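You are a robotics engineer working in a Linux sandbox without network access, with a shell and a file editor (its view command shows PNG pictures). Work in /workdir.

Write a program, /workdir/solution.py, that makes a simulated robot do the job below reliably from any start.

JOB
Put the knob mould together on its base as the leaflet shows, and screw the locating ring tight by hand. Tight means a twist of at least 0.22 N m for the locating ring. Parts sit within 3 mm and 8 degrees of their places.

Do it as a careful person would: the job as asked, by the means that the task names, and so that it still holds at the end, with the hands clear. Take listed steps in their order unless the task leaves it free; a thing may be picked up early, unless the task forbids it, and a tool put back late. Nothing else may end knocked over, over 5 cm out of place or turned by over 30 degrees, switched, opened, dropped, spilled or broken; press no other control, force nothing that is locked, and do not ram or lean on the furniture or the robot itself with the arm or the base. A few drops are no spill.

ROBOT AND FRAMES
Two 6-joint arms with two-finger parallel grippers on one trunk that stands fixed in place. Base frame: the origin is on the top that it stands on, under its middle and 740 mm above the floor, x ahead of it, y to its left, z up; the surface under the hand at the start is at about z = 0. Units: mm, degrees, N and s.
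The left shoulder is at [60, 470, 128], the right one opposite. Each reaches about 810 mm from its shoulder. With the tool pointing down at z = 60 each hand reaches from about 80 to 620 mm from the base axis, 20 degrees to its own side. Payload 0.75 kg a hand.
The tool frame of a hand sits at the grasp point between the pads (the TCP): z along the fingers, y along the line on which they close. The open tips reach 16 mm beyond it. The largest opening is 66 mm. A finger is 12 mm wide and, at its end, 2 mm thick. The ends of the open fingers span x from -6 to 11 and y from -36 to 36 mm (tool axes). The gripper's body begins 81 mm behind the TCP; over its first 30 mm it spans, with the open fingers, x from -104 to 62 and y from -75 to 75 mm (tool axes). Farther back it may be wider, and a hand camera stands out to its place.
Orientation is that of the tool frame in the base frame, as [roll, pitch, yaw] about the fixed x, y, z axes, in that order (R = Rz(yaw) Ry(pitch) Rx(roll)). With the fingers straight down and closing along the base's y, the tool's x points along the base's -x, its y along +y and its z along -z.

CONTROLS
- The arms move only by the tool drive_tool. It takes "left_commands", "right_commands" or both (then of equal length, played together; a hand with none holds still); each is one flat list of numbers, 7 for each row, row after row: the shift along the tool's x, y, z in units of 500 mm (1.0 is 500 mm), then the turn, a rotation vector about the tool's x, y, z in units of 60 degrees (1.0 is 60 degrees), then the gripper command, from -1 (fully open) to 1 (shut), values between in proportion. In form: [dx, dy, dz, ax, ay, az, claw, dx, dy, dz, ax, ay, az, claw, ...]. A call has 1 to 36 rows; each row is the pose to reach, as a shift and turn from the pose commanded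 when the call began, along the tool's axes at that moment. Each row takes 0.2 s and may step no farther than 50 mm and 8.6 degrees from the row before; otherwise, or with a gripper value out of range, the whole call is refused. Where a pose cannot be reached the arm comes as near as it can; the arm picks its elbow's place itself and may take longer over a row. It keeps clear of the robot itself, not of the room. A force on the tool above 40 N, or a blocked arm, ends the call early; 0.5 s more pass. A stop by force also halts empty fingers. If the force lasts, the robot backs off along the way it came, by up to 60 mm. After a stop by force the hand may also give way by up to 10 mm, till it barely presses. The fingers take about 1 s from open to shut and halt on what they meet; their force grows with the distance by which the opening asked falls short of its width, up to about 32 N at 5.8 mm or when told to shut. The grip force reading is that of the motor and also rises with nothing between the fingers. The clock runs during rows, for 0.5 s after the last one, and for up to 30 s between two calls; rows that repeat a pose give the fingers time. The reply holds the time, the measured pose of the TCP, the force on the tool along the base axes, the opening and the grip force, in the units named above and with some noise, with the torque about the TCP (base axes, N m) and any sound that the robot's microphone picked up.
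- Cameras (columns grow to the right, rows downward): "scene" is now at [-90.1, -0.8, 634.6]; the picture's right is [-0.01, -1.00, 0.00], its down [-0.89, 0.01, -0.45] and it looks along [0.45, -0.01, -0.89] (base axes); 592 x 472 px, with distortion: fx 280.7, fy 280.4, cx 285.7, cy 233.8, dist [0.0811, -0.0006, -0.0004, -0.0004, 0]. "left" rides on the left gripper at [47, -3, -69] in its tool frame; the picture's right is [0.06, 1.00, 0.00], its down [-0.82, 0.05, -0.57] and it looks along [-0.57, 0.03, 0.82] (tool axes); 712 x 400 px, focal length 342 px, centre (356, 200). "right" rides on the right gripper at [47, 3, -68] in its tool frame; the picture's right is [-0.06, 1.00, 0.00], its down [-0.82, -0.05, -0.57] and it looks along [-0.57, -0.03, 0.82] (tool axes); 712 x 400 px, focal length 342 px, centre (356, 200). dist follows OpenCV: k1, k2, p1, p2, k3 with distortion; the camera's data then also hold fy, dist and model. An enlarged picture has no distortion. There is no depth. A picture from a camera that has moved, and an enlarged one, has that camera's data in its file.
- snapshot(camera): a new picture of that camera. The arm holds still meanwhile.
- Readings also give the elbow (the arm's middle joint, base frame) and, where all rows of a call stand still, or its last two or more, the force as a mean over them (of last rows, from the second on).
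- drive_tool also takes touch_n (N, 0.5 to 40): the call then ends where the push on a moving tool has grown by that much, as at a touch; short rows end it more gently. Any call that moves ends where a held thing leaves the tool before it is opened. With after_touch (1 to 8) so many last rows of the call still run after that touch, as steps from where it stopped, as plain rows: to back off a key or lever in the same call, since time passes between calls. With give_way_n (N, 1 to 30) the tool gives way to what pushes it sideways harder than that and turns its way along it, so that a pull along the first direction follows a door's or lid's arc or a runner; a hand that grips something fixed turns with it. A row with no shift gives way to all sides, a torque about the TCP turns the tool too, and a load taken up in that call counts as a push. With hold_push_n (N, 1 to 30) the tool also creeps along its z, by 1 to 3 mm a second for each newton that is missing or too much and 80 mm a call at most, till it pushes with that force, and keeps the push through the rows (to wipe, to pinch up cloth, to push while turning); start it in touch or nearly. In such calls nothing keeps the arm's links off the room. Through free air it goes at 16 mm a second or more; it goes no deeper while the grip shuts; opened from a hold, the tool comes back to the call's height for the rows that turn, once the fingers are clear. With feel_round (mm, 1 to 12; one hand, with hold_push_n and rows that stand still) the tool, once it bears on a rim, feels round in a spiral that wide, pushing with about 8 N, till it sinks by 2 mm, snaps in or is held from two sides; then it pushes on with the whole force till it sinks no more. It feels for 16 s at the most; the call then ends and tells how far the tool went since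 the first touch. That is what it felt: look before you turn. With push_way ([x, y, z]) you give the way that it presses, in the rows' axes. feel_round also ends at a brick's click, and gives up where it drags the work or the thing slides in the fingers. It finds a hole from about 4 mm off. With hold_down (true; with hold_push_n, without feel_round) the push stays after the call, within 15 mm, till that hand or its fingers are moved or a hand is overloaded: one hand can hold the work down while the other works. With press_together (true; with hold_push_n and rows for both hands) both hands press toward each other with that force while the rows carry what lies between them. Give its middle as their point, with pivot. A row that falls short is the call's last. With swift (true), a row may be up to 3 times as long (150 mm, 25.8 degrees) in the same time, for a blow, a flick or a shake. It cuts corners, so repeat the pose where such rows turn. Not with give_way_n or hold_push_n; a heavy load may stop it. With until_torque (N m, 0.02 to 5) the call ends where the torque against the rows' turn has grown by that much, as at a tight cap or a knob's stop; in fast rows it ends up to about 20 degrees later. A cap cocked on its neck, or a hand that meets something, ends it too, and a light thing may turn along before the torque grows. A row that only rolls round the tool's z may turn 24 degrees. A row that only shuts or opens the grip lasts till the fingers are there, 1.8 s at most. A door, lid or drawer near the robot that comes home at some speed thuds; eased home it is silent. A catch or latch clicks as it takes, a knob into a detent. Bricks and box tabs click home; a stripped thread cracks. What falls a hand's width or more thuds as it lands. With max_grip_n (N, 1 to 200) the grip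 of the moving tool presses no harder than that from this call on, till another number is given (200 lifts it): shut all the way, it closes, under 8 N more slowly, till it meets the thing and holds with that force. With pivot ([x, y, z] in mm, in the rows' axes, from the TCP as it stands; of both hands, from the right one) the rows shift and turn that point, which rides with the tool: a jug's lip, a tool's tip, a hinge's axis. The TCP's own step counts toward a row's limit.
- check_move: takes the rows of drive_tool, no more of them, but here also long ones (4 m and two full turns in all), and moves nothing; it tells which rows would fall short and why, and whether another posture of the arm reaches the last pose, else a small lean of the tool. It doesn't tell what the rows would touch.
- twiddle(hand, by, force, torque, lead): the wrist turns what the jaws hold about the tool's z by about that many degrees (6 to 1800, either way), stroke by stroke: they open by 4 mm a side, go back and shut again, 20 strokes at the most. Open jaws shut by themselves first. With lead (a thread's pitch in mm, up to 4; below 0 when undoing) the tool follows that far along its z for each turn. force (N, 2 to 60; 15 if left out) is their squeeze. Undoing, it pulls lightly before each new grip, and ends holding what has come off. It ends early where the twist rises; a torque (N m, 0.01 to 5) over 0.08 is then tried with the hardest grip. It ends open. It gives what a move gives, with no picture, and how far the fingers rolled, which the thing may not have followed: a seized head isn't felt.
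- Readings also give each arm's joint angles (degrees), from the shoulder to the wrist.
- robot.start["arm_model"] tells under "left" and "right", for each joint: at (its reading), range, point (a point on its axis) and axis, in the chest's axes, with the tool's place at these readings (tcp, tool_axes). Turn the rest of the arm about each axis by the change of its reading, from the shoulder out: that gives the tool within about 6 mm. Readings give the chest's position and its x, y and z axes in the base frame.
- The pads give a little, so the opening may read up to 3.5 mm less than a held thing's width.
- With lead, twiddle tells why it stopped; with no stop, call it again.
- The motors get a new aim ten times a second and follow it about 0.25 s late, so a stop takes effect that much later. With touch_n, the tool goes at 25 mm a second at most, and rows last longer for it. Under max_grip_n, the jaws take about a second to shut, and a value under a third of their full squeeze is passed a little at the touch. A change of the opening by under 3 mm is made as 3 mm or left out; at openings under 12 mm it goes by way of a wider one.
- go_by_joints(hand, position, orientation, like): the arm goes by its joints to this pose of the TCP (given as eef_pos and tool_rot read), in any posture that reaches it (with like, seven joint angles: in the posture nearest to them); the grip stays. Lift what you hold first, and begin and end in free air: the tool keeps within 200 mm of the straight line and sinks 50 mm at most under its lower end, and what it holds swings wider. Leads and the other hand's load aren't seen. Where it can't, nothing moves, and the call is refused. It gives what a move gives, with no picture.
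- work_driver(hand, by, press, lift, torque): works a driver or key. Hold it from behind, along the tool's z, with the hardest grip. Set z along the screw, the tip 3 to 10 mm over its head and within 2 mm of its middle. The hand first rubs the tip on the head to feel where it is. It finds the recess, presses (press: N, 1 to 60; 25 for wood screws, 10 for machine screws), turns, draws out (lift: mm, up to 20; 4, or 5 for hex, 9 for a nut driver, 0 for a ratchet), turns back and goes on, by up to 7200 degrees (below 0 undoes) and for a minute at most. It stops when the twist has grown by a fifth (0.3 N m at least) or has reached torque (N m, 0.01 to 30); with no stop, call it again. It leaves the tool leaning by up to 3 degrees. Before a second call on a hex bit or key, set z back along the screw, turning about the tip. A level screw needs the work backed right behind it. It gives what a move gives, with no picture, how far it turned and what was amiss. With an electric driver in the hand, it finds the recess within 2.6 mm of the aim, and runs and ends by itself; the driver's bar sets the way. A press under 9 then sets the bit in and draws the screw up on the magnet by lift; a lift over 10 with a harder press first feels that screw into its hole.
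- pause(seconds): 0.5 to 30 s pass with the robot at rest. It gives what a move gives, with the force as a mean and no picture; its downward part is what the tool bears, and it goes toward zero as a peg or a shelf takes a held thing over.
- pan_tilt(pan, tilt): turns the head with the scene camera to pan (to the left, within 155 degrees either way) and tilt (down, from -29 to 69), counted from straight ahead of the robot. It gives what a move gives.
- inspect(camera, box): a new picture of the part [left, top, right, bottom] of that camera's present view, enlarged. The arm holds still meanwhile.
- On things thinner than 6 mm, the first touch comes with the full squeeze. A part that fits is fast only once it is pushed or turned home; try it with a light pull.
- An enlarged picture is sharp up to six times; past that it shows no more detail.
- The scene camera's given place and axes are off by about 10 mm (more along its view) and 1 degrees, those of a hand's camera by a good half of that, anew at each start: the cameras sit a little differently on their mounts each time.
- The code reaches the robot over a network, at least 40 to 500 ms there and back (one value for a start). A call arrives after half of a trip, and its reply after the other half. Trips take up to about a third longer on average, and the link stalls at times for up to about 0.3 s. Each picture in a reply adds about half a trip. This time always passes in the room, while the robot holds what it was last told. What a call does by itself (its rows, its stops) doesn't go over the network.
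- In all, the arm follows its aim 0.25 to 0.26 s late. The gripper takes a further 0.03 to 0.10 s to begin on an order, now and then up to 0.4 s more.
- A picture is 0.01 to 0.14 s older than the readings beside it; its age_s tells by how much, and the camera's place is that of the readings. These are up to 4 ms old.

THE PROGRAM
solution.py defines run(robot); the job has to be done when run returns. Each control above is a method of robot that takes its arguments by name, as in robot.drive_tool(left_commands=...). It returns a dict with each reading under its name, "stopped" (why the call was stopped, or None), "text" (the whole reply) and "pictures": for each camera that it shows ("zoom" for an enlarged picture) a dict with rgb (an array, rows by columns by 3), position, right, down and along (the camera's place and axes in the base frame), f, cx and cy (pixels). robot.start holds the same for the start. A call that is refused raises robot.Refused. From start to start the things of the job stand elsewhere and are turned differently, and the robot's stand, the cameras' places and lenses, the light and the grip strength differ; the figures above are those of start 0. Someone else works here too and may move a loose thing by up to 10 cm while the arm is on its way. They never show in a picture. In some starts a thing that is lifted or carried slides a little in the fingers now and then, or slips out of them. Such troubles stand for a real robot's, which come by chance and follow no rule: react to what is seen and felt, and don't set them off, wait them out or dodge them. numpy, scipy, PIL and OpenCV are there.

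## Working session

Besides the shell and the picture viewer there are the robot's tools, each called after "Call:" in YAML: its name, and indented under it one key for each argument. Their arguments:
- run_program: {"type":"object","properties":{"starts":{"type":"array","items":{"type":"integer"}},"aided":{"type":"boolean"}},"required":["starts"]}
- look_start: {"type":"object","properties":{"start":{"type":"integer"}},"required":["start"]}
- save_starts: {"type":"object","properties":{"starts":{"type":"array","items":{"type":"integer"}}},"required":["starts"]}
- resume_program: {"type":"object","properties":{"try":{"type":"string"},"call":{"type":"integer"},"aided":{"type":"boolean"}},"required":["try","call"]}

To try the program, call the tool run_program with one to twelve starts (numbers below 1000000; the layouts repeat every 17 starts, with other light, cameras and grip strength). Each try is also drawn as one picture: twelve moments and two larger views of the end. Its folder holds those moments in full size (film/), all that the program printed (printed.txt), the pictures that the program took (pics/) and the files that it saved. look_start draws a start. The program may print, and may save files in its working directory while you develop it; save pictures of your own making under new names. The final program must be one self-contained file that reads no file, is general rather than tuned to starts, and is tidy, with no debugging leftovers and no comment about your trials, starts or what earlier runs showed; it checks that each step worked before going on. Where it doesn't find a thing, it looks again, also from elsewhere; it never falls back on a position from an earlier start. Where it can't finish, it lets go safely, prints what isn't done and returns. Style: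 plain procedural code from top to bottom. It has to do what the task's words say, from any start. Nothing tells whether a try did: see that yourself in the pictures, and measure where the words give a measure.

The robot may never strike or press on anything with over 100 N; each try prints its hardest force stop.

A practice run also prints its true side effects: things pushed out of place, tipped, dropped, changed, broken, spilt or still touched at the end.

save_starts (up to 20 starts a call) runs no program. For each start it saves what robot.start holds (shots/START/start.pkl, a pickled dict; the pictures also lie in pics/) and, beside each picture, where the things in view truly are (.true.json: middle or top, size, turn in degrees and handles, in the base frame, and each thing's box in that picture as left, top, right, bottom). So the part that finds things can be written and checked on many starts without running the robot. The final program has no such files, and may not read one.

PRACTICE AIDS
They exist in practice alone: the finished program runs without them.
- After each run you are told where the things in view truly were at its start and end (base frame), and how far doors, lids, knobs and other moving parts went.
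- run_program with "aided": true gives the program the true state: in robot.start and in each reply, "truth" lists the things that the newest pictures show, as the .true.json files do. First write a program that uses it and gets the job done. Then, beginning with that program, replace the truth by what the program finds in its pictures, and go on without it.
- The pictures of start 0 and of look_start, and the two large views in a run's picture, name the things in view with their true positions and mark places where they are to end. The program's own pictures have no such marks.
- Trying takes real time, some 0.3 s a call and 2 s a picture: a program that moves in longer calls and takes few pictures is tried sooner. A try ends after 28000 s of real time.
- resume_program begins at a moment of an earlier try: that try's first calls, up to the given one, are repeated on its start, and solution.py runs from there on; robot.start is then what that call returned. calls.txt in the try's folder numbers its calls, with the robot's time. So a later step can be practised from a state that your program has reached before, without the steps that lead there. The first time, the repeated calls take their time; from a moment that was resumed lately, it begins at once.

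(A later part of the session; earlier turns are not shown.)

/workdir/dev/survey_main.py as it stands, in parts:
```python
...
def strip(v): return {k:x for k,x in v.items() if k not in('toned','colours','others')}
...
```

Call:
run_program:
  starts: [17,28,29,31,19,32]

```text
start 17: the program ran to its end; ended at 1050 s after 1032 calls; force stops 0; side effects: none; picture: runs/019_start17/film.png
truly, at the start (base frame, mm): core plate middle [106.0, 329.0, 9.0], turned -161.0 degrees; cavity plate middle [382.0, 236.0, 14.0], turned -90.0 degrees; ejector pin middle [305.0, -155.0, 34.0], turned -90.0 degrees; guide pillar middle [305.0, -305.0, 37.0], turned -90.0 degrees; return spring middle [385.0, -171.0, 10.0], turned 83.0 degrees; ejector pin middle [305.0, -205.0, 34.0], turned -90.0 degrees; guide pillar middle [305.0, -355.0, 37.0], turned -90.0 degrees; core insert middle [323.0, -69.0, 10.0], turned -75.0 degrees; locating ring middle [384.0, -82.0, 10.0], turned -32.0 degrees; mould base middle [240.0, 10.0, 24.0], turned -90.0 degrees; mould leaflet middle [553.0, -38.0, 133.0], turned -98.0 degrees
truly, at the end (base frame, mm): ejector plate middle [240.0, 10.0, 21.0], turned -90.0 degrees; core plate middle [61.0, 306.0, 9.0], turned -166.0 degrees; cavity plate middle [382.0, 236.0, 14.0], turned -90.0 degrees; ejector pin middle [240.0, -17.0, 46.0], turned -60.0 degrees; ejector pin middle [240.0, 37.0, 46.0], turned -46.0 degrees; sprue bush middle [138.0, -226.0, 18.0], turned -146.0 degrees

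start 28: the program ran to its end; ended at 3282 s after 2262 calls; force stops 0; side effects: none; picture: runs/019_start28/film.png
truly, at the start (base frame, mm): ejector plate middle [134.0, 281.0, 7.0], turned 116.0 degrees; core plate middle [254.0, 352.0, 9.0], turned -91.0 degrees; cavity plate middle [362.0, 188.0, 14.0], turned -89.0 degrees; ejector pin middle [305.0, -155.0, 34.0], turned -90.0 degrees; guide pillar middle [305.0, -305.0, 37.0], turned -90.0 degrees; return spring middle [85.0, 113.0, 10.0], turned 99.0 degrees; core insert middle [148.0, -197.0, 10.0], turned 97.0 degrees; ejector pin middle [305.0, -205.0, 34.0], turned -90.0 degrees; guide pillar middle [305.0, -355.0, 37.0], turned -90.0 degrees; return spring middle [362.0, -174.0, 10.0], turned 135.0 degrees; core insert middle [411.0, 50.0, 10.0], turned 64.0 degrees; sprue bush middle [473.0, -205.0, 18.0], turned -115.0 degrees; locating ring middle [329.0, -83.0, 10.0], turned 68.0 degrees; mould leaflet middle [551.0, 47.0, 133.0], turned -92.0 degrees; mould base middle [240.0, 10.0, 24.0], turned -90.0 degrees
truly, at the end (base frame, mm): ejector plate middle [241.0, 9.0, 21.0], turned 91.0 degrees; core plate middle [240.0, 9.0, 57.0], turned -90.0 degrees; cavity plate middle [349.0, -6.0, 25.0], turned -118.0 degrees; guide pillar middle [240.0, -55.0, 59.0], turned -60.0 degrees; core insert middle [240.0, 37.0, 66.0], turned 94.0 degrees; guide pillar middle [240.0, 73.0, 59.0], turned -37.0 degrees; core insert middle [241.0, -19.0, 66.0], turned 31.0 degrees; sprue bush middle [351.0, -4.0, 39.0], turned -161.0 degrees; locating ring middle [329.0, -84.0, 10.0], turned 68.0 degrees; red test plug middle [222.0, 636.0, 6.0], turned 0.0 degrees; brown test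 plug middle [270.0, 636.0, 6.0], turned 0.0 degrees; blue test plug middle [174.0, 636.0, 6.0], turned 0.0 degrees; yellow test plug middle [318.0, 636.0, 6.0], turned 0.0 degrees

start 29: the program ran to its end; ended at 1165 s after 1082 calls; force stops 2, the hardest at 40 N; side effects: km insert1 is still touched; picture: runs/019_start29/film.png
truly, at the start (base frame, mm): ejector plate middle [197.0, 346.0, 7.0], turned 22.0 degrees; core plate middle [327.0, 398.0, 9.0], turned -92.0 degrees; cavity plate middle [458.0, 481.0, 14.0], turned -170.0 degrees; ejector pin middle [355.0, -5.0, 34.0], turned -90.0 degrees; guide pillar middle [355.0, -155.0, 37.0], turned -90.0 degrees; ejector pin middle [355.0, -55.0, 34.0], turned -90.0 degrees; guide pillar middle [355.0, -205.0, 37.0], turned -90.0 degrees; sprue bush middle [370.0, 36.0, 18.0], turned -155.0 degrees; locating ring middle [470.0, -242.0, 10.0], turned 64.0 degrees; mould base middle [290.0, 160.0, 24.0], turned -90.0 degrees; mould leaflet middle [547.0, 102.0, 133.0], turned -81.0 degrees
truly, at the end (base frame, mm): ejector plate middle [290.0, 159.0, 21.0], turned -90.0 degrees; core plate middle [191.0, 130.0, 15.0], turned -99.0 degrees; cavity plate middle [458.0, 481.0, 14.0], turned -170.0 degrees; ejector pin middle [291.0, 187.0, 46.0], turned -116.0 degrees; guide pillar middle [290.0, 224.0, 59.0], turned 161.0 degrees; return spring middle [291.0, 186.0, 38.0], turned 65.0 degrees; ejector pin middle [290.0, 132.0, 46.0], turned -118.0 degrees; return spring middle [291.0, 132.0, 38.0], turned -143.0 degrees; core insert middle [194.0, 158.0, 23.0], turned -133.0 degrees; locating ring middle [470.0, -242.0, 10.0], turned 64.0 degrees; mould base middle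 [290.0, 160.0, 24.0], turned -90.0 degrees; mould leaflet middle [547.0, 102.0, 133.0], turned -81.0 degrees

start 31: the program ran to its end; ended at 1451 s after 1354 calls; force stops 2, the hardest at 42 N; side effects: km cavity is still touched; km bush is still touched; picture: runs/019_start31/film.png
truly, at the start (base frame, mm): ejector plate middle [118.0, 172.0, 7.0], turned -69.0 degrees; core plate middle [315.0, 304.0, 9.0], turned 40.0 degrees; cavity plate middle [523.0, 367.0, 14.0], turned -7.0 degrees; ejector pin middle [355.0, -105.0, 34.0], turned -90.0 degrees; guide pillar middle [355.0, -255.0, 37.0], turned -90.0 degrees; return spring middle [282.0, -88.0, 10.0], turned -6.0 degrees; core insert middle [141.0, -201.0, 10.0], turned 164.0 degrees; ejector pin middle [355.0, -155.0, 34.0], turned -90.0 degrees; guide pillar middle [355.0, -305.0, 37.0], turned -90.0 degrees; return spring middle [465.0, -235.0, 10.0], turned -31.0 degrees; core insert middle [396.0, 86.0, 10.0], turned 11.0 degrees; sprue bush middle [267.0, -124.0, 18.0], turned -11.0 degrees; locating ring middle [107.0, -134.0, 10.0], turned 146.0 degrees; mould base middle [290.0, 60.0, 24.0], turned -90.0 degrees; mould leaflet middle [534.0, 73.0, 133.0], turned -92.0 degrees
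truly, at the end (base frame, mm): ejector plate middle [292.0, 58.0, 21.0], turned -90.0 degrees; core plate middle [292.0, 59.0, 57.0], turned -90.0 degrees; cavity plate middle [284.0, -88.0, 49.0], turned -105.0 degrees; guide pillar middle [292.0, -5.0, 59.0], turned -61.0 degrees; core insert middle [292.0, 85.0, 66.0], turned 179.0 degrees; guide pillar middle [292.0, 123.0, 59.0], turned -38.0 degrees; core insert middle [292.0, 32.0, 66.0], turned 22.0 degrees; sprue bush middle [280.0, -95.0, 64.0], turned -19.0 degrees; locating ring middle [107.0, -134.0, 10.0], turned 146.0 degrees; mould base middle [292.0, 58.0, 24.0], turned -90.0 degrees; mould leaflet middle [534.0, 73.0, 133.0], turned -92.0 degrees

start 19: the program ran to its end; ended at 1536 s after 1264 calls; force stops 2, the hardest at 46 N; side effects: km insert0 is still touched; picture: runs/019_start19/film.png
truly, at the start (base frame, mm): core insert middle [430.0, -279.0, 10.0], turned -44.0 degrees; sprue bush middle [339.0, -132.0, 18.0], turned -104.0 degrees; hot end leaflet middle [538.0, -560.0, 133.0], turned -90.0 degrees
truly, at the end (base frame, mm): ejector plate middle [191.0, 63.0, 21.0], turned -90.0 degrees; core plate middle [304.0, -14.0, 22.0], turned 76.0 degrees; ejector pin middle [191.0, 90.0, 46.0], turned -67.0 degrees; guide pillar middle [214.0, -67.0, 13.0], turned -1.0 degrees; core insert middle [298.0, -38.0, 35.0], turned 45.0 degrees; ejector pin middle [191.0, 36.0, 46.0], turned -69.0 degrees; guide pillar middle [320.0, 51.0, 33.0], turned -82.0 degrees; return spring middle [192.0, 90.0, 38.0], turned -147.0 degrees; core insert middle [311.0, 14.0, 27.0], turned 16.0 degrees; locating ring middle [128.0, -182.0, 10.0], turned -62.0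 degrees; mould base middle [191.0, 63.0, 24.0], turned -90.0 degrees; mould leaflet middle [507.0, 45.0, 133.0], turned -96.0 degrees

start 32: the program ran to its end; ended at 1678 s after 1603 calls; force stops 2, the hardest at 45 N; side effects: km cavity is still touched; km bush is still touched; picture: runs/019_start32/film.png
truly, at the start (base frame, mm): cavity plate middle [479.0, 407.0, 14.0], turned 177.0 degrees; hot end leaflet middle [589.0, -510.0, 133.0], turned -90.0 degrees; stripped gun body middle [300.0, -715.0, 75.0], turned -90.0 degrees; yellow test plug middle [318.0, 736.0, 6.0], turned 0.0 degrees; mould leaflet middle [531.0, 136.0, 133.0], turned -100.0 degrees; mould base middle [240.0, 110.0, 24.0], turned -90.0 degrees
truly, at the end (base frame, mm): ejector plate middle [241.0, 110.0, 21.0], turned -88.0 degrees; core plate middle [240.0, 111.0, 57.0], turned -90.0 degrees; cavity plate middle [139.0, 115.0, 22.0], turned 135.0 degrees; guide pillar middle [240.0, 174.0, 59.0], turned 155.0 degrees; return spring middle [242.0, 84.0, 38.0], turned -157.0 degrees; core insert middle [240.0, 137.0, 66.0], turned 174.0 degrees; ejector pin middle [241.0, 84.0, 46.0], turned 77.0 degrees; guide pillar middle [240.0, 46.0, 59.0], turned -57.0 degrees; core insert middle [241.0, 84.0, 66.0], turned -90.0 degrees; sprue bush middle [138.0, 115.0, 36.0], turned 131.0 degrees; locating ring middle [226.0, -41.0, 10.0], turned 104.0 degrees; mould base middle [240.0, 110.0, 24.0], turned -90.0 degrees; mould leaflet middle [531.0, 136.0, 133.0], turned -100.0 degrees
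```

```bash
cd /workdir
for s in 17 28 29; do echo "=== $s"; grep -vE "^  (miss|lower)" runs/019_start$s/out.txt | cut -c1-170 | awk '/^STEP 7/{p=1} p||/Trying|>>|NOT/' | head -48; done
```

```text
=== 17
   >> stopped in row 12 (left hand): the held thing left the tool; the commanded pose is now the measured one
Trying again: the ejector plate is not between the fingers.
STEP 7 core plate 810 fit 56
NOT ALLOWED [ -86. -102.  146.   13.   49. -115.] left hand would fall short: row 34, 35, 36 (row 34: the arm would meet the robot's body; short by 11.0 mm and 0.0 degree
NOT ALLOWED [ -74. -104.  147.    0.   47.   86.] left hand would fall short: row 33, 34, 35, 36 (row 33: the arm would meet the robot's body; short by 5.0 mm and 0.0 deg
NOT ALLOWED [ -99.  -97.  145.   22.   54. -133.] left hand would fall short: row 34, 35, 36 (row 34: the arm would meet the robot's body; short by 6.0 mm and 0.0 degrees
NOT ALLOWED [ -88. -101.  146.   13.   49.   64.] left hand would fall short: row 34, 35, 36 (row 34: the arm would meet the robot's body; short by 9.0 mm and 0.0 degrees
NOT ALLOWED [-100.  -96.  144.   22.   54.   46.] left hand would fall short: row 34, 35, 36 (row 34: the arm would meet the robot's body; short by 5.0 mm and 0.0 degrees
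NOT ALLOWED [-109.  -89.  142.   28.   59.   33.] left hand would fall short: row 35, 36 (row 35: the arm would meet the robot's body; short by 10.0 mm and 0.0 degrees; n
NOT ALLOWED [ -99.  -97.  145.   22.   54. -133.] left hand would fall short: row 34, 35, 36 (row 34: the arm would meet the robot's body; short by 6.0 mm and 0.0 degrees
NOT ALLOWED [-108.  -90.  142.   28.   60. -146.] left hand would fall short: row 35, 36 (row 35: the arm would meet the robot's body; short by 11.0 mm and 1.0 degrees; n
NOT ALLOWED [ -86. -102.  146.   13.   49. -115.] left hand would fall short: row 34, 35, 36 (row 34: the arm would meet the robot's body; short by 11.0 mm and 0.0 degree
NOT ALLOWED [-108.  -90.  142.   28.   60. -146.] left hand would fall short: row 35, 36 (row 35: the arm would meet the robot's body; short by 11.0 mm and 1.0 degrees; n
NOT ALLOWED [ -86. -102.  146.   13.   49. -115.] left hand would fall short: row 34, 35, 36 (row 34: the arm would meet the robot's body; short by 11.0 mm and 0.0 degree
NOT ALLOWED [ -99.  -97.  145.   22.   54. -133.] left hand would fall short: row 34, 35, 36 (row 34: the arm would meet the robot's body; short by 6.0 mm and 0.0 degrees
NOT ALLOWED [ -99.  -97.  145.   22.   54. -133.] left hand would fall short: row 34, 35, 36 (row 34: the arm would meet the robot's body; short by 6.0 mm and 0.0 degrees
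NOT ALLOWED [ -86. -102.  146.   13.   49. -115.] left hand would fall short: row 34, 35, 36 (row 34: the arm would meet the robot's body; short by 11.0 mm and 0.0 degree
NOT ALLOWED [ -74. -104.  147.    0.   47.   86.] left hand would fall short: row 33, 34, 35, 36 (row 33: the arm would meet the robot's body; short by 5.0 mm and 0.0 deg
NOT ALLOWED [ -74. -104.  147.    0.   47.   86.] left hand would fall short: row 33, 34, 35, 36 (row 33: the arm would meet the robot's body; short by 5.0 mm and 0.0 deg
NOT ALLOWED [ -74. -104.  147.    0.   47.   86.] left hand would fall short: row 33, 34, 35, 36 (row 33: the arm would meet the robot's body; short by 5.0 mm and 0.0 deg
NOT ALLOWED [ -99.  -97.  145.   22.   54. -133.] left hand would fall short: row 34, 35, 36 (row 34: the arm would meet the robot's body; short by 6.0 mm and 0.0 degrees
NOT ALLOWED [-46. -96. 141. -12.  49. 123.] left hand would fall short: row 35, 36 (row 35: the arm would meet the robot's body; short by 7.0 mm and 0.0 degrees; no clear
NOT ALLOWED [-56. -99. 143.   0.  45. -76.] left hand would fall short: row 35, 36 (row 35: the arm would meet the robot's body; short by 5.0 mm and 0.0 degrees; no clear
NOT ALLOWED [-107.  -95.  141.   11.   50.   47.] left hand would fall short: row 35, 36 (row 35: the arm would meet the robot's body; short by 5.0 mm and 0.0 degrees; no
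PLAN core plate left 1.1 [103. 329.   1.] [ 78. 286.   1.] [-115.  -89.  138.   18.   57.   34.] [-116.  -80.  128.   17.   58.   34.]
left hand would fall short: row 1, 2, 3, 4 (row 1: the arm would meet the robot's body; short by 5.0 mm and 2.0 degrees; no clear posture reaches the last pose from here;
Trying again: the left arm cannot go that way.
   checkpoint w_07_trouble_840.pkl
NOT ALLOWED [ -86. -101.  146.   14.   49. -115.] left hand would fall short: row 34, 35, 36 (row 34: the arm would meet the robot's body; short by 5.0 mm and 0.0 degrees
NOT ALLOWED [ -74. -103.  146.    1.   47.   86.] left hand would fall short: row 34, 35, 36 (row 34: the arm would meet the robot's body; short by 10.0 mm and 0.0 degree
NOT ALLOWED [ -98.  -96.  144.   23.   54. -133.] left hand would fall short: row 35, 36 (row 35: the arm would meet the robot's body; short by 9.0 mm and 0.0 degrees; no
NOT ALLOWED [ -88. -101.  145.   13.   49.   64.] left hand would fall short: row 34, 35, 36 (row 34: the arm would meet the robot's body; short by 3.0 mm and 0.0 degrees
NOT ALLOWED [-99. -95. 144.  23.  54.  46.] left hand would fall short: row 35, 36 (row 35: the arm would meet the robot's body; short by 7.0 mm and 0.0 degrees; no clear
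NOT ALLOWED [-108.  -88.  142.   28.   59.   33.] left hand would fall short: row 35, 36 (row 35: the arm would meet the robot's body; short by 10.0 mm and 0.0 degrees; n
NOT ALLOWED [ -86. -101.  146.   14.   49. -115.] left hand would fall short: row 34, 35, 36 (row 34: the arm would meet the robot's body; short by 5.0 mm and 0.0 degrees
NOT ALLOWED [ -86. -101.  146.   14.   49. -115.] left hand would fall short: row 34, 35, 36 (row 34: the arm would meet the robot's body; short by 5.0 mm and 0.0 degrees
NOT ALLOWED [ -98.  -96.  144.   23.   54. -133.] left hand would fall short: row 35, 36 (row 35: the arm would meet the robot's body; short by 9.0 mm and 0.0 degrees; no
NOT ALLOWED [ -86. -101.  146.   14.   49. -115.] left hand would fall short: row 34, 35, 36 (row 34: the arm would meet the robot's body; short by 5.0 mm and 0.0 degrees
NOT ALLOWED [ -74. -103.  146.    1.   47.   86.] left hand would fall short: row 34, 35, 36 (row 34: the arm would meet the robot's body; short by 10.0 mm and 0.0 degree
NOT ALLOWED [ -74. -103.  146.    1.   47.   86.] left hand would fall short: row 34, 35, 36 (row 34: the arm would meet the robot's body; short by 10.0 mm and 0.0 degree
NOT ALLOWED [ -74. -103.  146.    1.   47.   86.] left hand would fall short: row 34, 35, 36 (row 34: the arm would meet the robot's body; short by 10.0 mm and 0.0 degree
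NOT ALLOWED [ -86. -101.  146.   14.   49. -115.] left hand would fall short: row 34, 35, 36 (row 34: the arm would meet the robot's body; short by 5.0 mm and 0.0 degrees
NOT ALLOWED [ -98.  -96.  144.   23.   54. -133.] left hand would fall short: row 35, 36 (row 35: the arm would meet the robot's body; short by 9.0 mm and 0.0 degrees; no
NOT ALLOWED [ -98.  -96.  144.   23.   54. -133.] left hand would fall short: row 35, 36 (row 35: the arm would meet the robot's body; short by 9.0 mm and 0.0 degrees; no
NOT ALLOWED [ -74. -103.  146.    1.   47.   86.] left hand would fall short: row 34, 35, 36 (row 34: the arm would meet the robot's body; short by 10.0 mm and 0.0 degree
NOT ALLOWED [ -88. -101.  145.   13.   49.   64.] left hand would fall short: row 34, 35, 36 (row 34: the arm would meet the robot's body; short by 3.0 mm and 0.0 degrees
NOT ALLOWED [-56. -98. 143.   1.  45. -76.] left hand would fall short: row 36 (row 36: the arm would meet the robot's body; short by 7.0 mm and 0.0 degrees; no clear pos
NOT ALLOWED [-47. -95. 141. -11.  49. 122.] left hand would fall short: row 36 (row 36: the arm would meet the robot's body; short by 10.0 mm and 0.0 degrees; no clear po
=== 28
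STEP 7 core plate 1077 fit 59
PLAN core plate left 0.6 [252. 353.   0.] [239.   9.  48.] [-23. -90. 136. -14.  41.  78.] [-67. -53.  74.  -4.  60.  25.]
  SEAT core plate [-0.46 -1.27  1.   -0.19  0.04 -0.28] [0.92, 0.93, 0.93, 0.33, 0.33, 0.33, 0.28, 0.18, 0.12, 0.19] 399.0
STEP 8 core insert 1177 fit 64
PLAN core insert right 0.7 [ 148. -198.    1.] [239.  36.  56.] [ 71. -89. 135.   3.  24.  -7.] [ 70. -53.  72.   2.  51.  -6.]
  SEAT core insert [ 0.53  0.07 -0.23 -0.15  0.01  0.  ] [0.93, 0.91, 0.22, 0.33, 0.11] 119.0
STEP 9 core insert 1292 fit 69
PLAN core insert left 1.1 [410.  51.  -2.] [239. -18.  56.] [-51. -47.  74.   3.  43.  -7.] [-69. -56.  77.  -3.  49.   7.]
  SEAT core insert [ 0.87 -0.17 -0.65 -0.14  0.14  0.  ] [0.9, 0.9, 0.25, 0.33, 0.21] 85.0
STEP 10 cavity plate 1427 fit 74
PLAN cavity plate left 0.7 [361. 189.  -1.] [239.   9.  66.] [-40. -61.  98. -10.  47.  56.] [-67. -55.  73.  -4.  63.  25.]
  SEAT cavity plate [-0.1  -0.58  0.29 -0.35 -0.53 -0.47] [0.95, 0.95, 0.96, 0.3, 0.31, 0.32] 384.0
STEP 11 sprue bush 1515 fit 80
PLAN sprue bush right 2.8 [ 471. -205.   -1.] [239.   9.  66.] [  18.  -53.   88.   50.   53. -103.] [ 68. -68.  97.  13.  22. -18.]
  SEAT sprue bush [-0.1  -0.05 18.43 -4.16  1.03  0.  ] [0.39, 0.87, 0.89, 0.87, 0.87, 0.86] 158.0
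PLAN sprue bush right 1.5 [239.   9.  84.] [239.   9.  66.] [ 68. -68.  91.   8.  32. -12.] [ 68. -68.  97.  13.  22. -18.]
  SEAT sprue bush [-0.21  0.63 14.83 -6.96  1.43 -0.  ] [0.83, 0.87, 0.95, 0.96, 0.97, 0.35] 179.0
PLAN sprue bush left 0.6 [239.  10.  81.] [239.   9.  66.] [-66. -61.  77.  -6.  59.  11.] [-68. -56.  71.  -1.  66.   7.]
  SEAT sprue bush [-0.12  0.27 13.74  4.68  0.99 -0.  ] [0.48, 0.86, 0.87, 0.97, 0.92, 0.91] 168.0
Trying again: the sprue bush does not go home.
   checkpoint w_11_trouble_1758.pkl
PLAN sprue bush left 0.5 [239.   9.  80.] [239.   9.  66.] [-68. -60.  74.  -2.  61.   8.] [-68. -62.  82.  -3.  51.   9.]
  SEAT sprue bush [ 0.11 -0.65 13.98  6.07  1.2   0.  ] [0.37, 0.83, 0.85, 0.86, 0.86, 0.21] 145.0
PLAN sprue bush left 0.5 [239.   8.  80.] [239.   9.  66.] [-68. -59.  72.  -1.  63.   7.] [-68. -62.  82.  -3.  51.   9.]
  SEAT sprue bush [-0.22  0.56 13.35  4.15 -0.04 -0.  ] [0.42, 0.82, 0.9, 0.95, 0.95, 0.93] 166.0
PLAN sprue bush left 0.5 [239.  10.  79.] [239.   9.  66.] [-69. -61.  75.  -1.  59.   7.] [-68. -62.  82.  -3.  51.   9.]
  SEAT sprue bush [-0.61  1.35 13.91  4.19  1.19  0.  ] [0.45, 0.82, 0.91, 0.94, 0.93, 0.94] 164.0
Trying again: the sprue bush does not go home.
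   checkpoint w_11_trouble_2014.pkl
PLAN sprue bush left 0.5 [238.  10.  80.] [239.   9.  66.] [-68. -60.  75.  -2.  60.   8.] [-68. -62.  82.  -3.  51.   9.]
  fit119 sprue bush sup [0.46 0.44 0.   0.   0.25 0.   0.   0.   0.   0.   0.   0.   0.  ] n [113  30] x [ 0.4 -0.2  0.2 -0.3  0.1  0.1]
  fit120 sprue bush sup [0.47 0.43 0.   0.   0.23 0.   0.   0.   0.   0.   0.02 0.   0.  ] n [115  31] x [ 0.1 -0.1  0.1 -0.1  0.   0. ]
  fit125 sprue bush sup [0.7  0.85 0.5  0.67 0.17 0.   0.   0.   0.   0.05 0.25 0.   0.  ] n [125  98] x [ 0.4 -0.1  0.3 -0.3  1.2  0.1]
  fit126 sprue bush sup [0.68 0.84 0.48 0.71 0.18 0.   0.   0.   0.   0.02 0.26 0.   0.  ] n [124  93] x [ 0.1 -0.1  0.1 -0.3  0.3  0.1]
  fit128 sprue bush sup [0.7  0.77 0.91 0.91 0.24 0.   0.   0.   0.   0.   0.25 0.   0.  ] n [109 101] x [ 0.  -0.2  0.1 -0.2  1.1  0.1]
  fit130 sprue bush sup [0.69 0.78 0.86 0.9  0.29 0.   0.   0.   0.   0.   0.26 0.   0.  ] n [ 93 117] x [ 0.2 -0.8 -0.3 -0.9  1.   0.5]
  fit131 sprue bush sup [0.59 0.76 0.84 0.89 0.31 0.   0.   0.   0.   0.   0.47 0.   0.  ] n [100  75] x [ 0.1 -0.1  0.1 -0.4  1.1  0.2]
  fit132 sprue bush sup [0.62 0.8  0.84 0.9  0.29 0.   0.   0.   0.   0.   0.5  0.   0.  ] n [ 84 103] x [ 0.1 -0.5 -0.  -0.7  0.4  0.5]
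  fit133 sprue bush sup [0.66 0.83 0.85 0.9  0.37 0.   0.   0.   0.   0.   0.   0.   0.  ] n [ 86 111] x [-0.1  0.7  0.3 -0.7  1.8  0.5]
  fit134 sprue bush sup [0.65 0.8  0.82 0.85 0.31 0.   0.   0.   0.   0.   0.29 0.   0.  ] n [ 88 113] x [ 0.2 -0.3  0.2 -0.1  2.1  0. ]
Trying again: the sprue bush does not go in.
   checkpoint w_11_trouble_2224.pkl
PLAN sprue bush right 0.6 [351.  -1.   0.] [239.   9.  66.] [ 57. -41.  57.   3.  64. -19.] [ 69. -53.  65.   1.  68.  -6.]
  fit135 sprue bush sup [0.3] n [82] x [ 0.4  2.9  0.5 -0.4  0.3  0. ]
Trying again: the sprue bush is not where it was.
   checkpoint w_11_trouble_2293.pkl
   dumped 1 [351.13  -1.34   0.  ]
  fit136 sprue bush sup [0.39] n [106] x [-2.3 -2.   0.7  0.1  0.5  0. ]
=== 29
NOT ALLOWED [-53. -97. 143.  14.  43. -85.] left hand would fall short: row 36 (row 36: the arm would meet the robot's body; short by 4.0 mm and 0.0 degrees; no clear pos
STEP 7 core plate 880 fit 59
PLAN core plate left 0.7 [324. 398.   0.] [288. 159.  48.] [ -8. -80. 125. -14.  45.  94.] [-51. -71. 101.  -8.  52.  44.]
  SEAT core plate [-0.87 -0.77  1.61 -0.28 -0.88 -0.1 ] [0.9, 0.91, 0.91, 0.26, 0.25, 0.25, 0.14, 0.07, 0.08, 0.09] 409.0
PLAN core plate left 0.6 [287. 158.  50.] [288. 159.  48.] [-51. -72. 102.  -7.  51.  43.] [-51. -71. 101.  -8.  52.  44.]
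  SEAT core plate [ 0.06  0.15  0.24  0.11 -0.43  0.03] [0.92, 0.92, 0.92, 0.3, 0.29, 0.28, 0.26, 0.11, 0.12, 0.11] 502.0
STEP 8 core insert 1070 fit 75
PLAN core insert left 0.9 [130.  31.   1.] [288. 186.  56.] [-82. -63. 101.   4.  33. -10.] [-49. -83. 114.  -6.  39.  15.]
   >> stopped in row 6 (left hand): the force on the tool passed its limit at 40 N (the readings are from after the stop); the commanded pose is now the measured one
Trying again: the left arm was stopped (stopped in row 6 (left hand): the force on the tool passed its limit at 40 N (the readings are from after the stop); the commanded
   checkpoint w_08_trouble_1140.pkl
   >> stopped in row 5 (left hand): the force on the tool passed its limit at 40 N (the readings are from after the stop); the commanded pose is now the measured one
Traceback (most recent call last):
  File "solution.py", line 1695, in do_step
    if advance(world, step):
       ~~~~~~~^^^^^^^^^^^^^
  File "solution.py", line 1687, in advance
    insert(world, arm, direct['end'], step)
    ~~~~~~^^^^^^^^^^^^^^^^^^^^^^^^^^^^^^^^^
  File "solution.py", line 1555, in insert
    lower(world, arm, end, step['push'])
    ~~~~~^^^^^^^^^^^^^^^^^^^^^^^^^^^^^^^
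  File "solution.py", line 1441, in lower
    slide(world, arm, tool_for(arm, shift(z=aim) @ end), 8.0, learn=False)
    ~~~~~^^^^^^^^^^^^^^^^^^^^^^^^^^^^^^^^^^^^^^^^^^^^^^^^^^^^^^^^^^^^^^^^^
  File "solution.py", line 623, in slide
    steer(world, arm, straight(arm, tool, stride), learn=learn)
    ~~~~~^^^^^^^^^^^^^^^^^^^^^^^^^^^^^^^^^^^^^^^^^^^^^^^^^^^^^^
  File "solution.py", line 583, in steer
    send(world, arm, aims + [aim] * 2)
    ~~~~^^^^^^^^^^^^^^^^^^^^^^^^^^^^^^
  File "solution.py", line 561, in send
    raise Trouble(f"the {arm['name']} arm was stopped ({reply['stopped']})")
<run_path>.Trouble: the left arm was stopped (stopped in row 6 (left hand): the force on the tool passed its limit at 40 N (the readings are from after the stop); the com

During handling of the above exception, another exception occurred:

Traceback (most recent call last):
  File "solution.py", line 1749, in run
    do_step(world,new_step(world,*row))
    ~~~~~~~^^^^^^^^^^^^^^^^^^^^^^^^^^^^
  File "solution.py", line 1700, in do_step
    clear_hands(world)
    ~~~~~~~~~~~^^^^^^^
  File "solution.py", line 1650, in clear_hands
    set_down(world, arm, ends[k])
    ~~~~~~~~^^^^^^^^^^^^^^^^^^^^^
  File "solution.py", line 1464, in set_down
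```

```bash
cd /workdir && cat > dev/lg.py <<'E'
import sys,re
# usage: lg.py run_dir from_step to_step [all]
d,a,b=sys.argv[1],int(sys.argv[2]),int(sys.argv[3]);full=len(sys.argv)>4;k=-1;na=0;low=[]
def flush():
    global na,low
    if na: print(f'  ({na} not allowed)');na=0
    if low: print('  low',' '.join(low));low=[]
for l in open(f'/workdir/runs/{d}/out.txt'):
    l=re.sub(r'(?<=\S) +',' ',l.rstrip()).replace('[ ','[').replace('. ',' ').replace('.]',']')
    if l.startswith('STEP'): k=int(l.split()[1])
    if not a<=k<=b: continue
    if l.startswith('NOT ALLOWED'): na+=1;continue
    if l.startswith('  lower'):
        if full: m=re.match(r'  lower (\S+) \[(\S+) (\S+) (\S+).*\] (\S+)',l);low.append(f'{m[1]}:({m[2]},{m[3]},{m[4]}){m[5]}N')
        continue
    if l.startswith(('  miss','  fit')) and not full: continue
    if l.startswith(('    ','Traceback','During')) or 'checkpoint' in l or not l: continue
    if l.startswith('  File'): l='  at '+' '.join(l.split()[3:])
    flush();print(l[:150] if not l.startswith('  SEAT') else l[:l.index(']')+1]+' '+str(max(eval(l[l.index(']')+1:l.rindex(']')+1].strip()))))
flush()
E
python dev/lg.py 019_start28 8 11 all | head -42; python dev/lg.py 019_start29 8 8 all | head -8; python dev/lg.py 019_start31 11 11 all | head -20
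```

```text
STEP 8 core insert 1177 fit 64
PLAN core insert right 0.7 [148 -198 1] [239 36 56] [71 -89 135 3 24 -7] [70 -53 72 2 51 -6]
  miss [0.77 -0.07 7.18 0.15 -0.16 -0.84] in hand [8.3 -0 28.5] [-19.1 -0.2]
  miss [0.09 -0.08 -0.14 -0.15 0.1 -0.02] in hand [8.4 -0.1 28.5] [-19.3 -0.2]
  low -1:(0.1,1.7,6.9)16N 2:(0.1,1.3,6.5)4N -3:(-0,1.6,4.7)12N -8:(0.2,2,2.6)17N -13:(0,2.1,1.4)19N -17:(0.2,2.4,-0)23N -20:(0.4,2.7,-0.7)21N -24:(0.1,3,-1.3)28N -25:(0.1,3,-1.3)25N -28:(0.1,3.1,-1.4)30N -29:(0.2,3.4,-1.4)32N -31:(0.3,3.7,-1.4)33N
  SEAT core insert [0.53 0.07 -0.23 -0.15 0.01 0 ] 0.93
STEP 9 core insert 1292 fit 69
PLAN core insert left 1.1 [410 51 -2] [239 -18 56] [-51 -47 74 3 43 -7] [-69 -56 77 -3 49 7]
  miss [-0.47 -0.04 5.72 0.92 -0.28 -0.32] in hand [10.9 0.1 29.9] [-20.2 -0.4]
  miss [0.04 0.09 1.08 -0.09 -0.03 -0.09] in hand [10.8 0.1 29.7] [-20 -0.3]
  low 0:(2.3,-2.3,7)13N 2:(2.3,-2.3,6.9)9N -3:(2.6,-2.4,6.5)15N -8:(3.1,-3,5)16N -13:(3.3,-3.3,4.3)20N -17:(3.4,-3.3,4.1)19N -21:(3.4,-3.5,4)28N -23:(3.4,-3.7,3.9)28N -24:(3.8,-4.2,0)23N -27:(4.2,-4.7,-1.2)21N -31:(4.3,-4.8,-1.7)28N -32:(4.5,-4.9,-2.2)29N -34:(4.5,-4.9,-2.9)29N -35:(4.7,-5.1,-3.5)27N -37:(4.9,-5.2,-3.6)32N -38:(5.5,-5.7,-3.6)33N
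  SEAT core insert [0.87 -0.17 -0.65 -0.14 0.14 0 ] 0.9
STEP 10 cavity plate 1427 fit 74
PLAN cavity plate left 0.7 [361 189 -1] [239 9 66] [-40 -61 98 -10 47 56] [-67 -55 73 -4 63 25]
  miss [-1.13 2.96 6.61 0.68 -0.5 -0.22] in hand [5.4 0 22.5] [-10.3 -0 ]
  miss [-0.52 -1.67 2.59 -0 0.13 -0.26] in hand [5.3 0 22.5] [-10.3 0.1]
  miss [-0.43 0.3 -0.02 0.19 -0.03 -0.06] in hand [5.4 0 22.5] [-10.3 0.1]
  low -10:(0,-0.4,-0.8)18N
  SEAT cavity plate [-0.1 -0.58 0.29 -0.35 -0.53 -0.47] 0.96
STEP 11 sprue bush 1515 fit 80
PLAN sprue bush right 2.8 [471 -205 -1] [239 9 66] [18 -53 88 50 53 -103] [68 -68 97 13 22 -18]
  miss [-1.22 0.74 5.44 -1.02 -0.18 -0.31] in hand [25.9 -0.3 40.9] [-37 0.3]
  miss [-0.29 -0.75 -0.76 -0.64 -0.6 0.21] in hand [26.3 -0.3 40.6] [-37.5 0.1]
  miss [-0.2 0.11 0.14 -0.27 -0.57 0.15] in hand [26.2 -0.2 40.6] [-37.4 -0.1]
  low 11:(-0.4,2.2,17.9)10N
  miss [-1.08 1.68 8.4 3.9 0.39 -0.15] in hand [24.5 -0.1 42.1] [-34.4 -0 ]
  miss [0.09 -0.18 0.24 -0.85 -0.05 0.08] in hand [24.8 -0.3 41.8] [-35 0.5]
  low 11:(-0.3,3,17.8)8N
  miss [0.36 -0.24 8.43 1.53 -0.27 -0.02] in hand [24.2 -0.2 42.3] [-33.9 0.5]
  miss [-0 0.01 0.28 -0.08 0.13 -0.1 ] in hand [24.4 -0.2 42.1] [-34.1 0.3]
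  low 11:(-0.1,3.6,18.1)10N
  SEAT sprue bush [-0.1 -0.05 18.43 -4.16 1.03 0 ] 0.89
PLAN sprue bush right 1.5 [239 9 84] [239 9 66] [68 -68 91 8 32 -12] [68 -68 97 13 22 -18]
  low 14:(-0.1,1.8,17.8)2N 9:(0.5,2.6,16.8)10N 7:(0.7,2.8,15.9)10N 5:(0.1,2.9,15.3)9N 3:(0.2,3.4,15)12N 2:(0.2,4.4,14.7)12N 0:(0.3,4.7,14.5)14N -1:(0.5,4.5,14.1)12N -3:(0.5,5.5,13.4)11N -4:(0.3,5.7,13.2)17N
  SEAT sprue bush [-0.21 0.63 14.83 -6.96 1.43 -0 ] 0.97
PLAN sprue bush left 0.6 [239 10 81] [239 9 66] [-66 -61 77 -6 59 11] [-68 -56 71 -1 66 7]
  low 10:(1.3,0,14.5)1N 5:(2.3,-3.5,13.1)16N
  SEAT sprue bush [-0.12 0.27 13.74 4.68 0.99 -0 ] 0.97
Trying again: the sprue bush does not go home.
PLAN sprue bush left 0.5 [239 9 80] [239 9 66] [-68 -60 74 -2 61 8] [-68 -62 82 -3 51 9]
  miss [-3.52 3.73 5.76 6.87 1.28 0.17] in hand [17 0.1 42.2] [-25.4 -0.2]
  miss [0.15 0.6 3.45 2.35 0.75 -0.54] in hand [18.9 -0.2 40.9] [-28.1 -0.3]
STEP 8 core insert 1070 fit 75
PLAN core insert left 0.9 [130 31 1] [288 186 56] [-82 -63 101 4 33 -10] [-49 -83 114 -6 39 15]
  miss [-1.4 0.03 7.26 0.11 -0.12 0.18] in hand [8.2 -0.1 29.1] [-19.7 -0 ]
  miss [0.47 0.12 -0.23 0.13 0.27 0.15] in hand [8.3 -0 29.1] [-19.7 -0 ]
  low -1:(0.8,-1.8,5.6)14N 1:(1,-1.5,4.4)9N -4:(1.2,-2.1,3.5)18N -9:(1,-2.6,2.5)22N -12:(1,-2.6,0.7)22N -16:(0.9,-2.8,-0.4)25N -18:(1,-3,-1.3)28N
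   >> stopped in row 6 (left hand): the force on the tool passed its limit at 40 N (the readings are from after the stop); the commanded pose is now t
Trying again: the left arm was stopped (stopped in row 6 (left hand): the force on the tool passed its limit at 40 N (the readings are from after the 
   >> stopped in row 5 (left hand): the force on the tool passed its limit at 40 N (the readings are from after the stop); the commanded pose is now t
STEP 11 sprue bush 1299 fit 86
PLAN sprue bush right 0.5 [263 -128 1] [286 57 66] [59 -73 111 0 32 -1] [66 -47 57 4 60 -11]
  miss [0.84 2.75 5.65 -0.89 -0.12 -0.19] in hand [13.7 -0.2 44 ] [-19.9 0.5]
  miss [-0.12 1.17 0.48 0.47 0.18 0.13] in hand [13.7 0 44 ] [-19.9 0.3]
  miss [0.17 0.09 0.35 0.23 0.01 0.23] in hand [13.8 -0 43.9] [-19.9 0.3]
  low 6:(0.7,0.8,12.6)14N
Trying again: the sprue bush does not go in.
   >> stopped in row 3 (right hand): the force on the tool passed its limit at 42 N (the readings are from after the stop); the commanded pose is now 
  at 1695, in do_step
  at 1687, in advance
  at 1559, in insert
<run_path>.Trouble: the sprue bush does not go in
  at 1749, in run
  at 1700, in do_step
  at 1650, in clear_hands
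  at 1463, in set_down
  at 642, in settle
  at 583, in steer
  at 561, in send
<run_path>.Trouble: the right arm was stopped (stopped in row 3 (right hand): the force on the tool passed its limit at 42 N (the readings are from afException ignored on flushing sys.stdout:
BrokenPipeError: [Errno 32] Broken pipe
```

```bash
cd /workdir && python - <<'E'
import cv2,numpy as np
d='runs/019_start28/'
a=cv2.imread(d+'fit084.jpg');b=[cv2.imread(d+f'fit{n:03d}.jpg') for n in (89,92)]
print([x.shape for x in [a]+b])
cv2.imwrite('/tmp/m.jpg',np.vstack([a,np.hstack([x[:,:712] for x in b])]))
E
```

```text
[(400, 1424, 3), (400, 712, 3), (400, 712, 3)]
```

View /tmp/m.jpg

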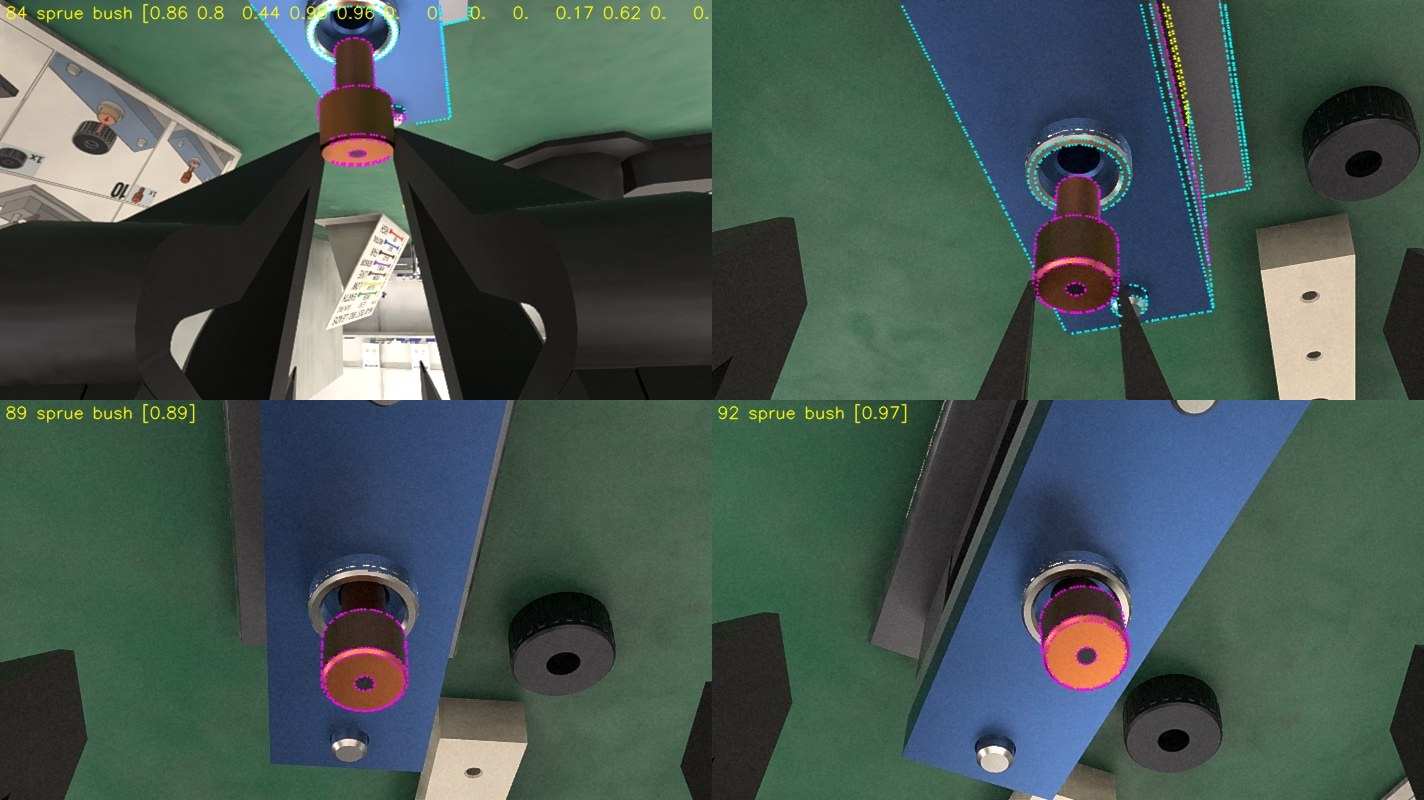

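```bash
cd /workdir && python dev/lg.py 019_start19 0 8 | grep -v "^  at" | cut -c1-130 | head -70; echo; for s in 28 29 31 32; do python dev/lg.py 019_start$s 0 10 | grep -E "Trying|>>|dumped|^STEP" | awk '/^STEP/{s=$2} !/^STEP/{print "'$s' step",s,substr($0,1,110)}'; done
```

```text
STEP 0 ejector plate 297 fit 15
PLAN ejector plate left 0.9 [23 248 -0] [184 60 14] [-105 -92 138 11 36 -51] [-72 -62 95 -4 47 20]
  SEAT ejector plate [0.19 -0.35 -0.15 0.49 -0.02 0.01] 0.89
STEP 1 ejector pin 379 fit 21
PLAN ejector pin right 0.3 [249 -105 3] [184 87 16] [63 -71 107 -2 34 4] [76 -45 63 6 53 -18]
  SEAT ejector pin [0.67 -0.18 -0.46 0.35 0.17 -0 ] 0.95
STEP 2 ejector pin 455 fit 26
PLAN ejector pin right 0.5 [249 -155 4] [184 33 16] [59 -78 117 1 31 -2] [74 -54 79 8 46 -21]
  SEAT ejector pin [0.26 0.02 -0.26 -0.85 -0.4 -0 ] 0.81
STEP 3 spring 568 fit 34
PLAN spring right 0.6 [126 -84 -1] [184 87 28] [82 -70 114 -5 26 11] [78 -44 64 -1 50 3]
  SEAT spring [0.97 0.07 -0.46 0.33 0.44 0 ] 0.71
STEP 4 spring 662 fit 39
  (9 not allowed)
PLAN spring left 4.4 [75 52 -2] [184 33 28] [-79 -63 103 -26 41 -106] [-76 -39 55 5 93 13]
Trying again: the spring does not go in.
PLAN spring left 0.7 [230 220 0] [184 33 28] [-59 -79 123 8 37 -35] [-74 -59 88 -0 51 1]
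  SEAT spring [0.01 0.07 0.2 -0.29 0.33 -0 ] 0.78
STEP 5 guide pillar 833 fit 46
PLAN guide pillar right 0.4 [250 -305 3] [183 124 26] [40 -100 138 3 32 -8] [79 -38 48 -1 60 4]
  SEAT guide pillar [0.12 -1.23 -0.19 -0.09 -0.33 -0 ] 0.88
STEP 6 guide pillar 974 fit 55
PLAN guide pillar right 0.2 [250 -255 3] [184 -4 26] [50 -93 132 -3 31 7] [75 -62 88 0 44 -0]
  SEAT guide pillar [0.02 0.05 1.77 -1.67 -0.72 0 ] 0.86
PLAN guide pillar right 0.1 [184 -4 28] [184 -4 26] [76 -61 86 -2 46 1] [75 -62 88 0 44 -0]
  SEAT guide pillar [-0.24 -0.32 1.66 0.5 -0.15 0 ] 0.86
PLAN guide pillar right 0.1 [184 -4 28] [184 -4 26] [75 -63 89 0 43 -0] [75 -62 88 0 44 -0]
  SEAT guide pillar [-0.13 -0.27 2 0.78 -0.16 0 ] 0.86
Trying again: the guide pillar does not go home.
PLAN guide pillar right 0.1 [184 -4 28] [184 -4 26] [75 -63 89 0 43 -1] [75 -62 88 0 44 -0]
  SEAT guide pillar [0.32 0.49 0.82 -0.95 0.43 -0 ] 0.9
STEP 7 core plate 1198 fit 71
PLAN core plate left 0.5 [162 296 -1] [184 60 48] [-55 -97 143 -9 37 45] [-72 -65 93 -4 53 20]
  SEAT core plate [-0.4 -0.38 0.41 -0.15 0.28 0.09] 0.93
STEP 8 core insert 1285 fit 76
PLAN core insert right 1.0 [424 -278 -1] [184 87 56] [33 -67 107 -19 35 48] [78 -47 61 -1 55 3]
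  SEAT core insert [0.04 -0.11 -0.53 0.18 -0.27 -0 ] 0.86

29 step 8    >> stopped in row 6 (left hand): the force on the tool passed its limit at 40 N (the readings are from afte
29 step 8 Trying again: the left arm was stopped (stopped in row 6 (left hand): the force on the tool passed its limit a
29 step 8    >> stopped in row 5 (left hand): the force on the tool passed its limit at 40 N (the readings are from afte
31 step 0    >> stopped in row 14 (left hand): the held thing left the tool; the commanded pose is now the measured one
31 step 0 Trying again: the ejector plate is not between the fingers.
31 step 0    dumped 1 [115.62 164.94 47.66]
31 step 8    >> stopped in row 12 (right hand): the force on the tool passed its limit at 40 N (the readings are from af
31 step 8 Trying again: the right arm was stopped (stopped in row 12 (right hand): the force on the tool passed its limi
32 step 2 Trying again: the ejector pin does not go in.
32 step 10 Trying again: the cavity plate is not where it was.
32 step 10    dumped 1 [499.32 449.11 1.54]
```

```bash
cd /workdir && python dev/lg.py 019_start17 7 7 | cut -c1-125 | head -24; python dev/lg.py 019_start19 4 4 all | cut -c1-125 | head -14;  python dev/lg.py 019_start32 2 2 all | cut -c1-125 | head -22; python dev/lg.py 019_start32 10 10 | cut -c1-125
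```

```text
STEP 7 core plate 810 fit 56
  (21 not allowed)
PLAN core plate left 1.1 [103 329 1] [78 286 1] [-115 -89 138 18 57 34] [-116 -80 128 17 58 34]
left hand would fall short: row 1, 2, 3, 4 (row 1: the arm would meet the robot's body; short by 5.0 mm and 2.0 degrees; no c
Trying again: the left arm cannot go that way.
  (21 not allowed)
PLAN core plate left 1.1 [105 327 1] [61 302 1] [-114 -88 137 18 57 35] [-121 -81 129 15 59 30]
PLAN core plate left 0.8 [61 302 1] [236 8 48] [-91 -98 143 1 46 69] [-69 -47 63 -0 74 21]
left hand would fall short: row 2, 3, 4, 5, 6 (row 2: the arm would meet the robot's body; short by 12.0 mm and 2.0 degrees; 
Trying again: the left arm cannot go that way.
  (1 not allowed)
PLAN core plate left 0.9 [60 304 1] [236 8 48] [-101 -96 142 12 50 -124] [-68 -53 74 -4 60 25]
left hand would fall short: row 2, 3, 4, 5, 6 (row 2: the arm would meet the robot's body; short by 8.0 mm and 1.0 degrees; n
Trying again: the left arm cannot go that way.
PLAN core plate left 0.9 [57 304 1] [236 8 48] [-92 -99 143 -0 45 74] [-69 -47 63 -0 74 21]
left hand would fall short: row 1, 2, 3, 4, 5, 6 (row 1: the arm would meet the robot's body; short by 5.0 mm and 2.0 degrees
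Trying again: the left arm cannot go that way.
PLAN core plate left 0.9 [60 304 1] [236 8 48] [-91 -99 143 1 45 74] [-69 -47 63 -0 74 21]
left hand would fall short: row 1, 2, 3, 4, 5, 6, 7 (row 1: the arm would meet the robot's body; short by 3.0 mm and 1.0 degr
Trying again: the left arm cannot go that way.
  (1 not allowed)
PLAN core plate left 0.9 [60 304 1] [236 8 48] [-101 -96 142 12 50 -124] [-68 -53 74 -4 60 25]
left hand would fall short: row 3, 4, 5, 6 (row 3: the arm would meet the robot's body; short by 12.0 mm and 1.0 degrees; no 
Trying again: the left arm cannot go that way.
STEP 4 spring 662 fit 39
  (9 not allowed)
PLAN spring left 4.4 [75 52 -2] [184 33 28] [-79 -63 103 -26 41 -106] [-76 -39 55 5 93 13]
Trying again: the spring does not go in.
  low -10:(0.5,0.2,-3)23N
PLAN spring left 0.7 [230 220 0] [184 33 28] [-59 -79 123 8 37 -35] [-74 -59 88 -0 51 1]
  fit043 spring sup [0.67 0.51 0.76 0.47 0.55 0.88] n [62 86] x [-0.7 0.1 -0.6 0.6 -0.3 -0.1]
  miss [1.56 -0.33 9.88 0.03 -0.87 0.55] in hand [2.7 -0.1 21.8] [-9.3 0.7]
  fit044 spring sup [0.67 0.77 0.63 0.54 0.67 0.83] n [71 79] x [0.1 0.1 -0.2 -0.2 0.1 0 ]
  miss [-0.13 0.19 0.71 -0.65 0.29 -0.02] in hand [3 0 21.5] [-9.7 0.5]
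  low -7:(0.2,0.4,0.3)15N
  SEAT spring [0.01 0.07 0.2 -0.29 0.33 -0 ] 0.78
STEP 2 ejector pin 381 fit 26
PLAN ejector pin right 0.6 [302 -105 6] [237 83 16] [56 -67 101 1 35 -4] [70 -42 59 8 55 -23]
  miss [0.91 0.12 8.86 1.58 -0.37 0.22] in hand [12.9 0 42.5] [-18.3 0 ]
  miss [-0.76 0.07 -1.39 -0.52 0.74 -0.13] in hand [13.1 0.2 42.7] [-18.9 -0.2]
  miss [0.09 -0.05 1.04 0.48 -0.7 0.1 ] in hand [13 0.3 42.6] [-18.5 -0.1]
  low 2:(2.6,3.4,10.6)10N
  miss [-1.1 -2.42 8.87 -6.25 3.48 0.03] in hand [16.4 0.1 41.2] [-24.7 0 ]
  miss [-0.13 -0.82 0.49 -0.8 -0.05 0.13] in hand [16.7 -0.1 40.6] [-25.6 0.2]
  miss [-0.08 -0.24 0.77 0.17 0.35 -0.37] in hand [17.2 -0.1 40.3] [-25.8 0.2]
  low 2:(2.5,2.8,9.5)12N
  miss [-0.59 -1.5 8.55 -4.63 2.44 0.12] in hand [19.3 0.1 38.9] [-30.2 0.1]
  miss [0.7 0.2 0.85 0.55 -0.15 -0.42] in hand [19.2 0 38.8] [-30.2 0 ]
  miss [-0.45 -0.05 -0.7 -0.2 0.37 -0.12] in hand [19.3 0.1 38.7] [-30.4 -0 ]
  low 0:(2.2,3.1,9.7)10N
  miss [-2.19 -3.15 7.77 -4.29 2.05 0.1 ] in hand [21.7 -0.1 36.9] [-34 0.1]
  miss [0.39 -0.78 1.52 -0.25 -0.47 0.25] in hand [21.4 -0 36 ] [-34.2 0.1]
  miss [0.6 0.22 0.02 -0.07 -0.16 0.29] in hand [21.9 -0 36.6] [-34.2 0.1]
  miss [0.02 -0.41 0.61 -0.14 0.36 -0.12] in hand [22 0 36.7] [-34.2 0 ]
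  low 2:(2.1,2.7,9.8)11N
  miss [-0.53 -2.65 9.24 -4.37 2.06 -0.1 ] in hand [23.9 -0 34.8] [-37.8 0.2]
  miss [0.21 -0.71 -0.06 0.03 0.34 -0.25] in hand [24.2 -0.1 34.7] [-37.9 0.2]
  miss [0.11 0.42 1.12 -0.42 -0.16 0.11] in hand [24.2 -0.2 34.6] [-38.2 1 ]
STEP 10 cavity plate 1204 fit 85
PLAN cavity plate left 0.6 [474 406 2] [499 449 2] [-11 -75 120 7 26 -14] [-3 -72 116 -0 26 1]
PLAN cavity plate left 0.9 [499 449 2] [237 110 66] [-3 -59 93 0 46 0] [-61 -71 97 -6 55 32]
Trying again: the cavity plate is not where it was.
   dumped 1 [499.32 449.11 1.54]
PLAN cavity plate left 0.6 [453 427 1] [237 110 66] [-7 -66 104 1 41 -2] [-61 -71 97 -6 55 32]
  SEAT cavity plate [-0.02 -0.96 0.57 -0.08 -0.94 -0.06] 0.95
```

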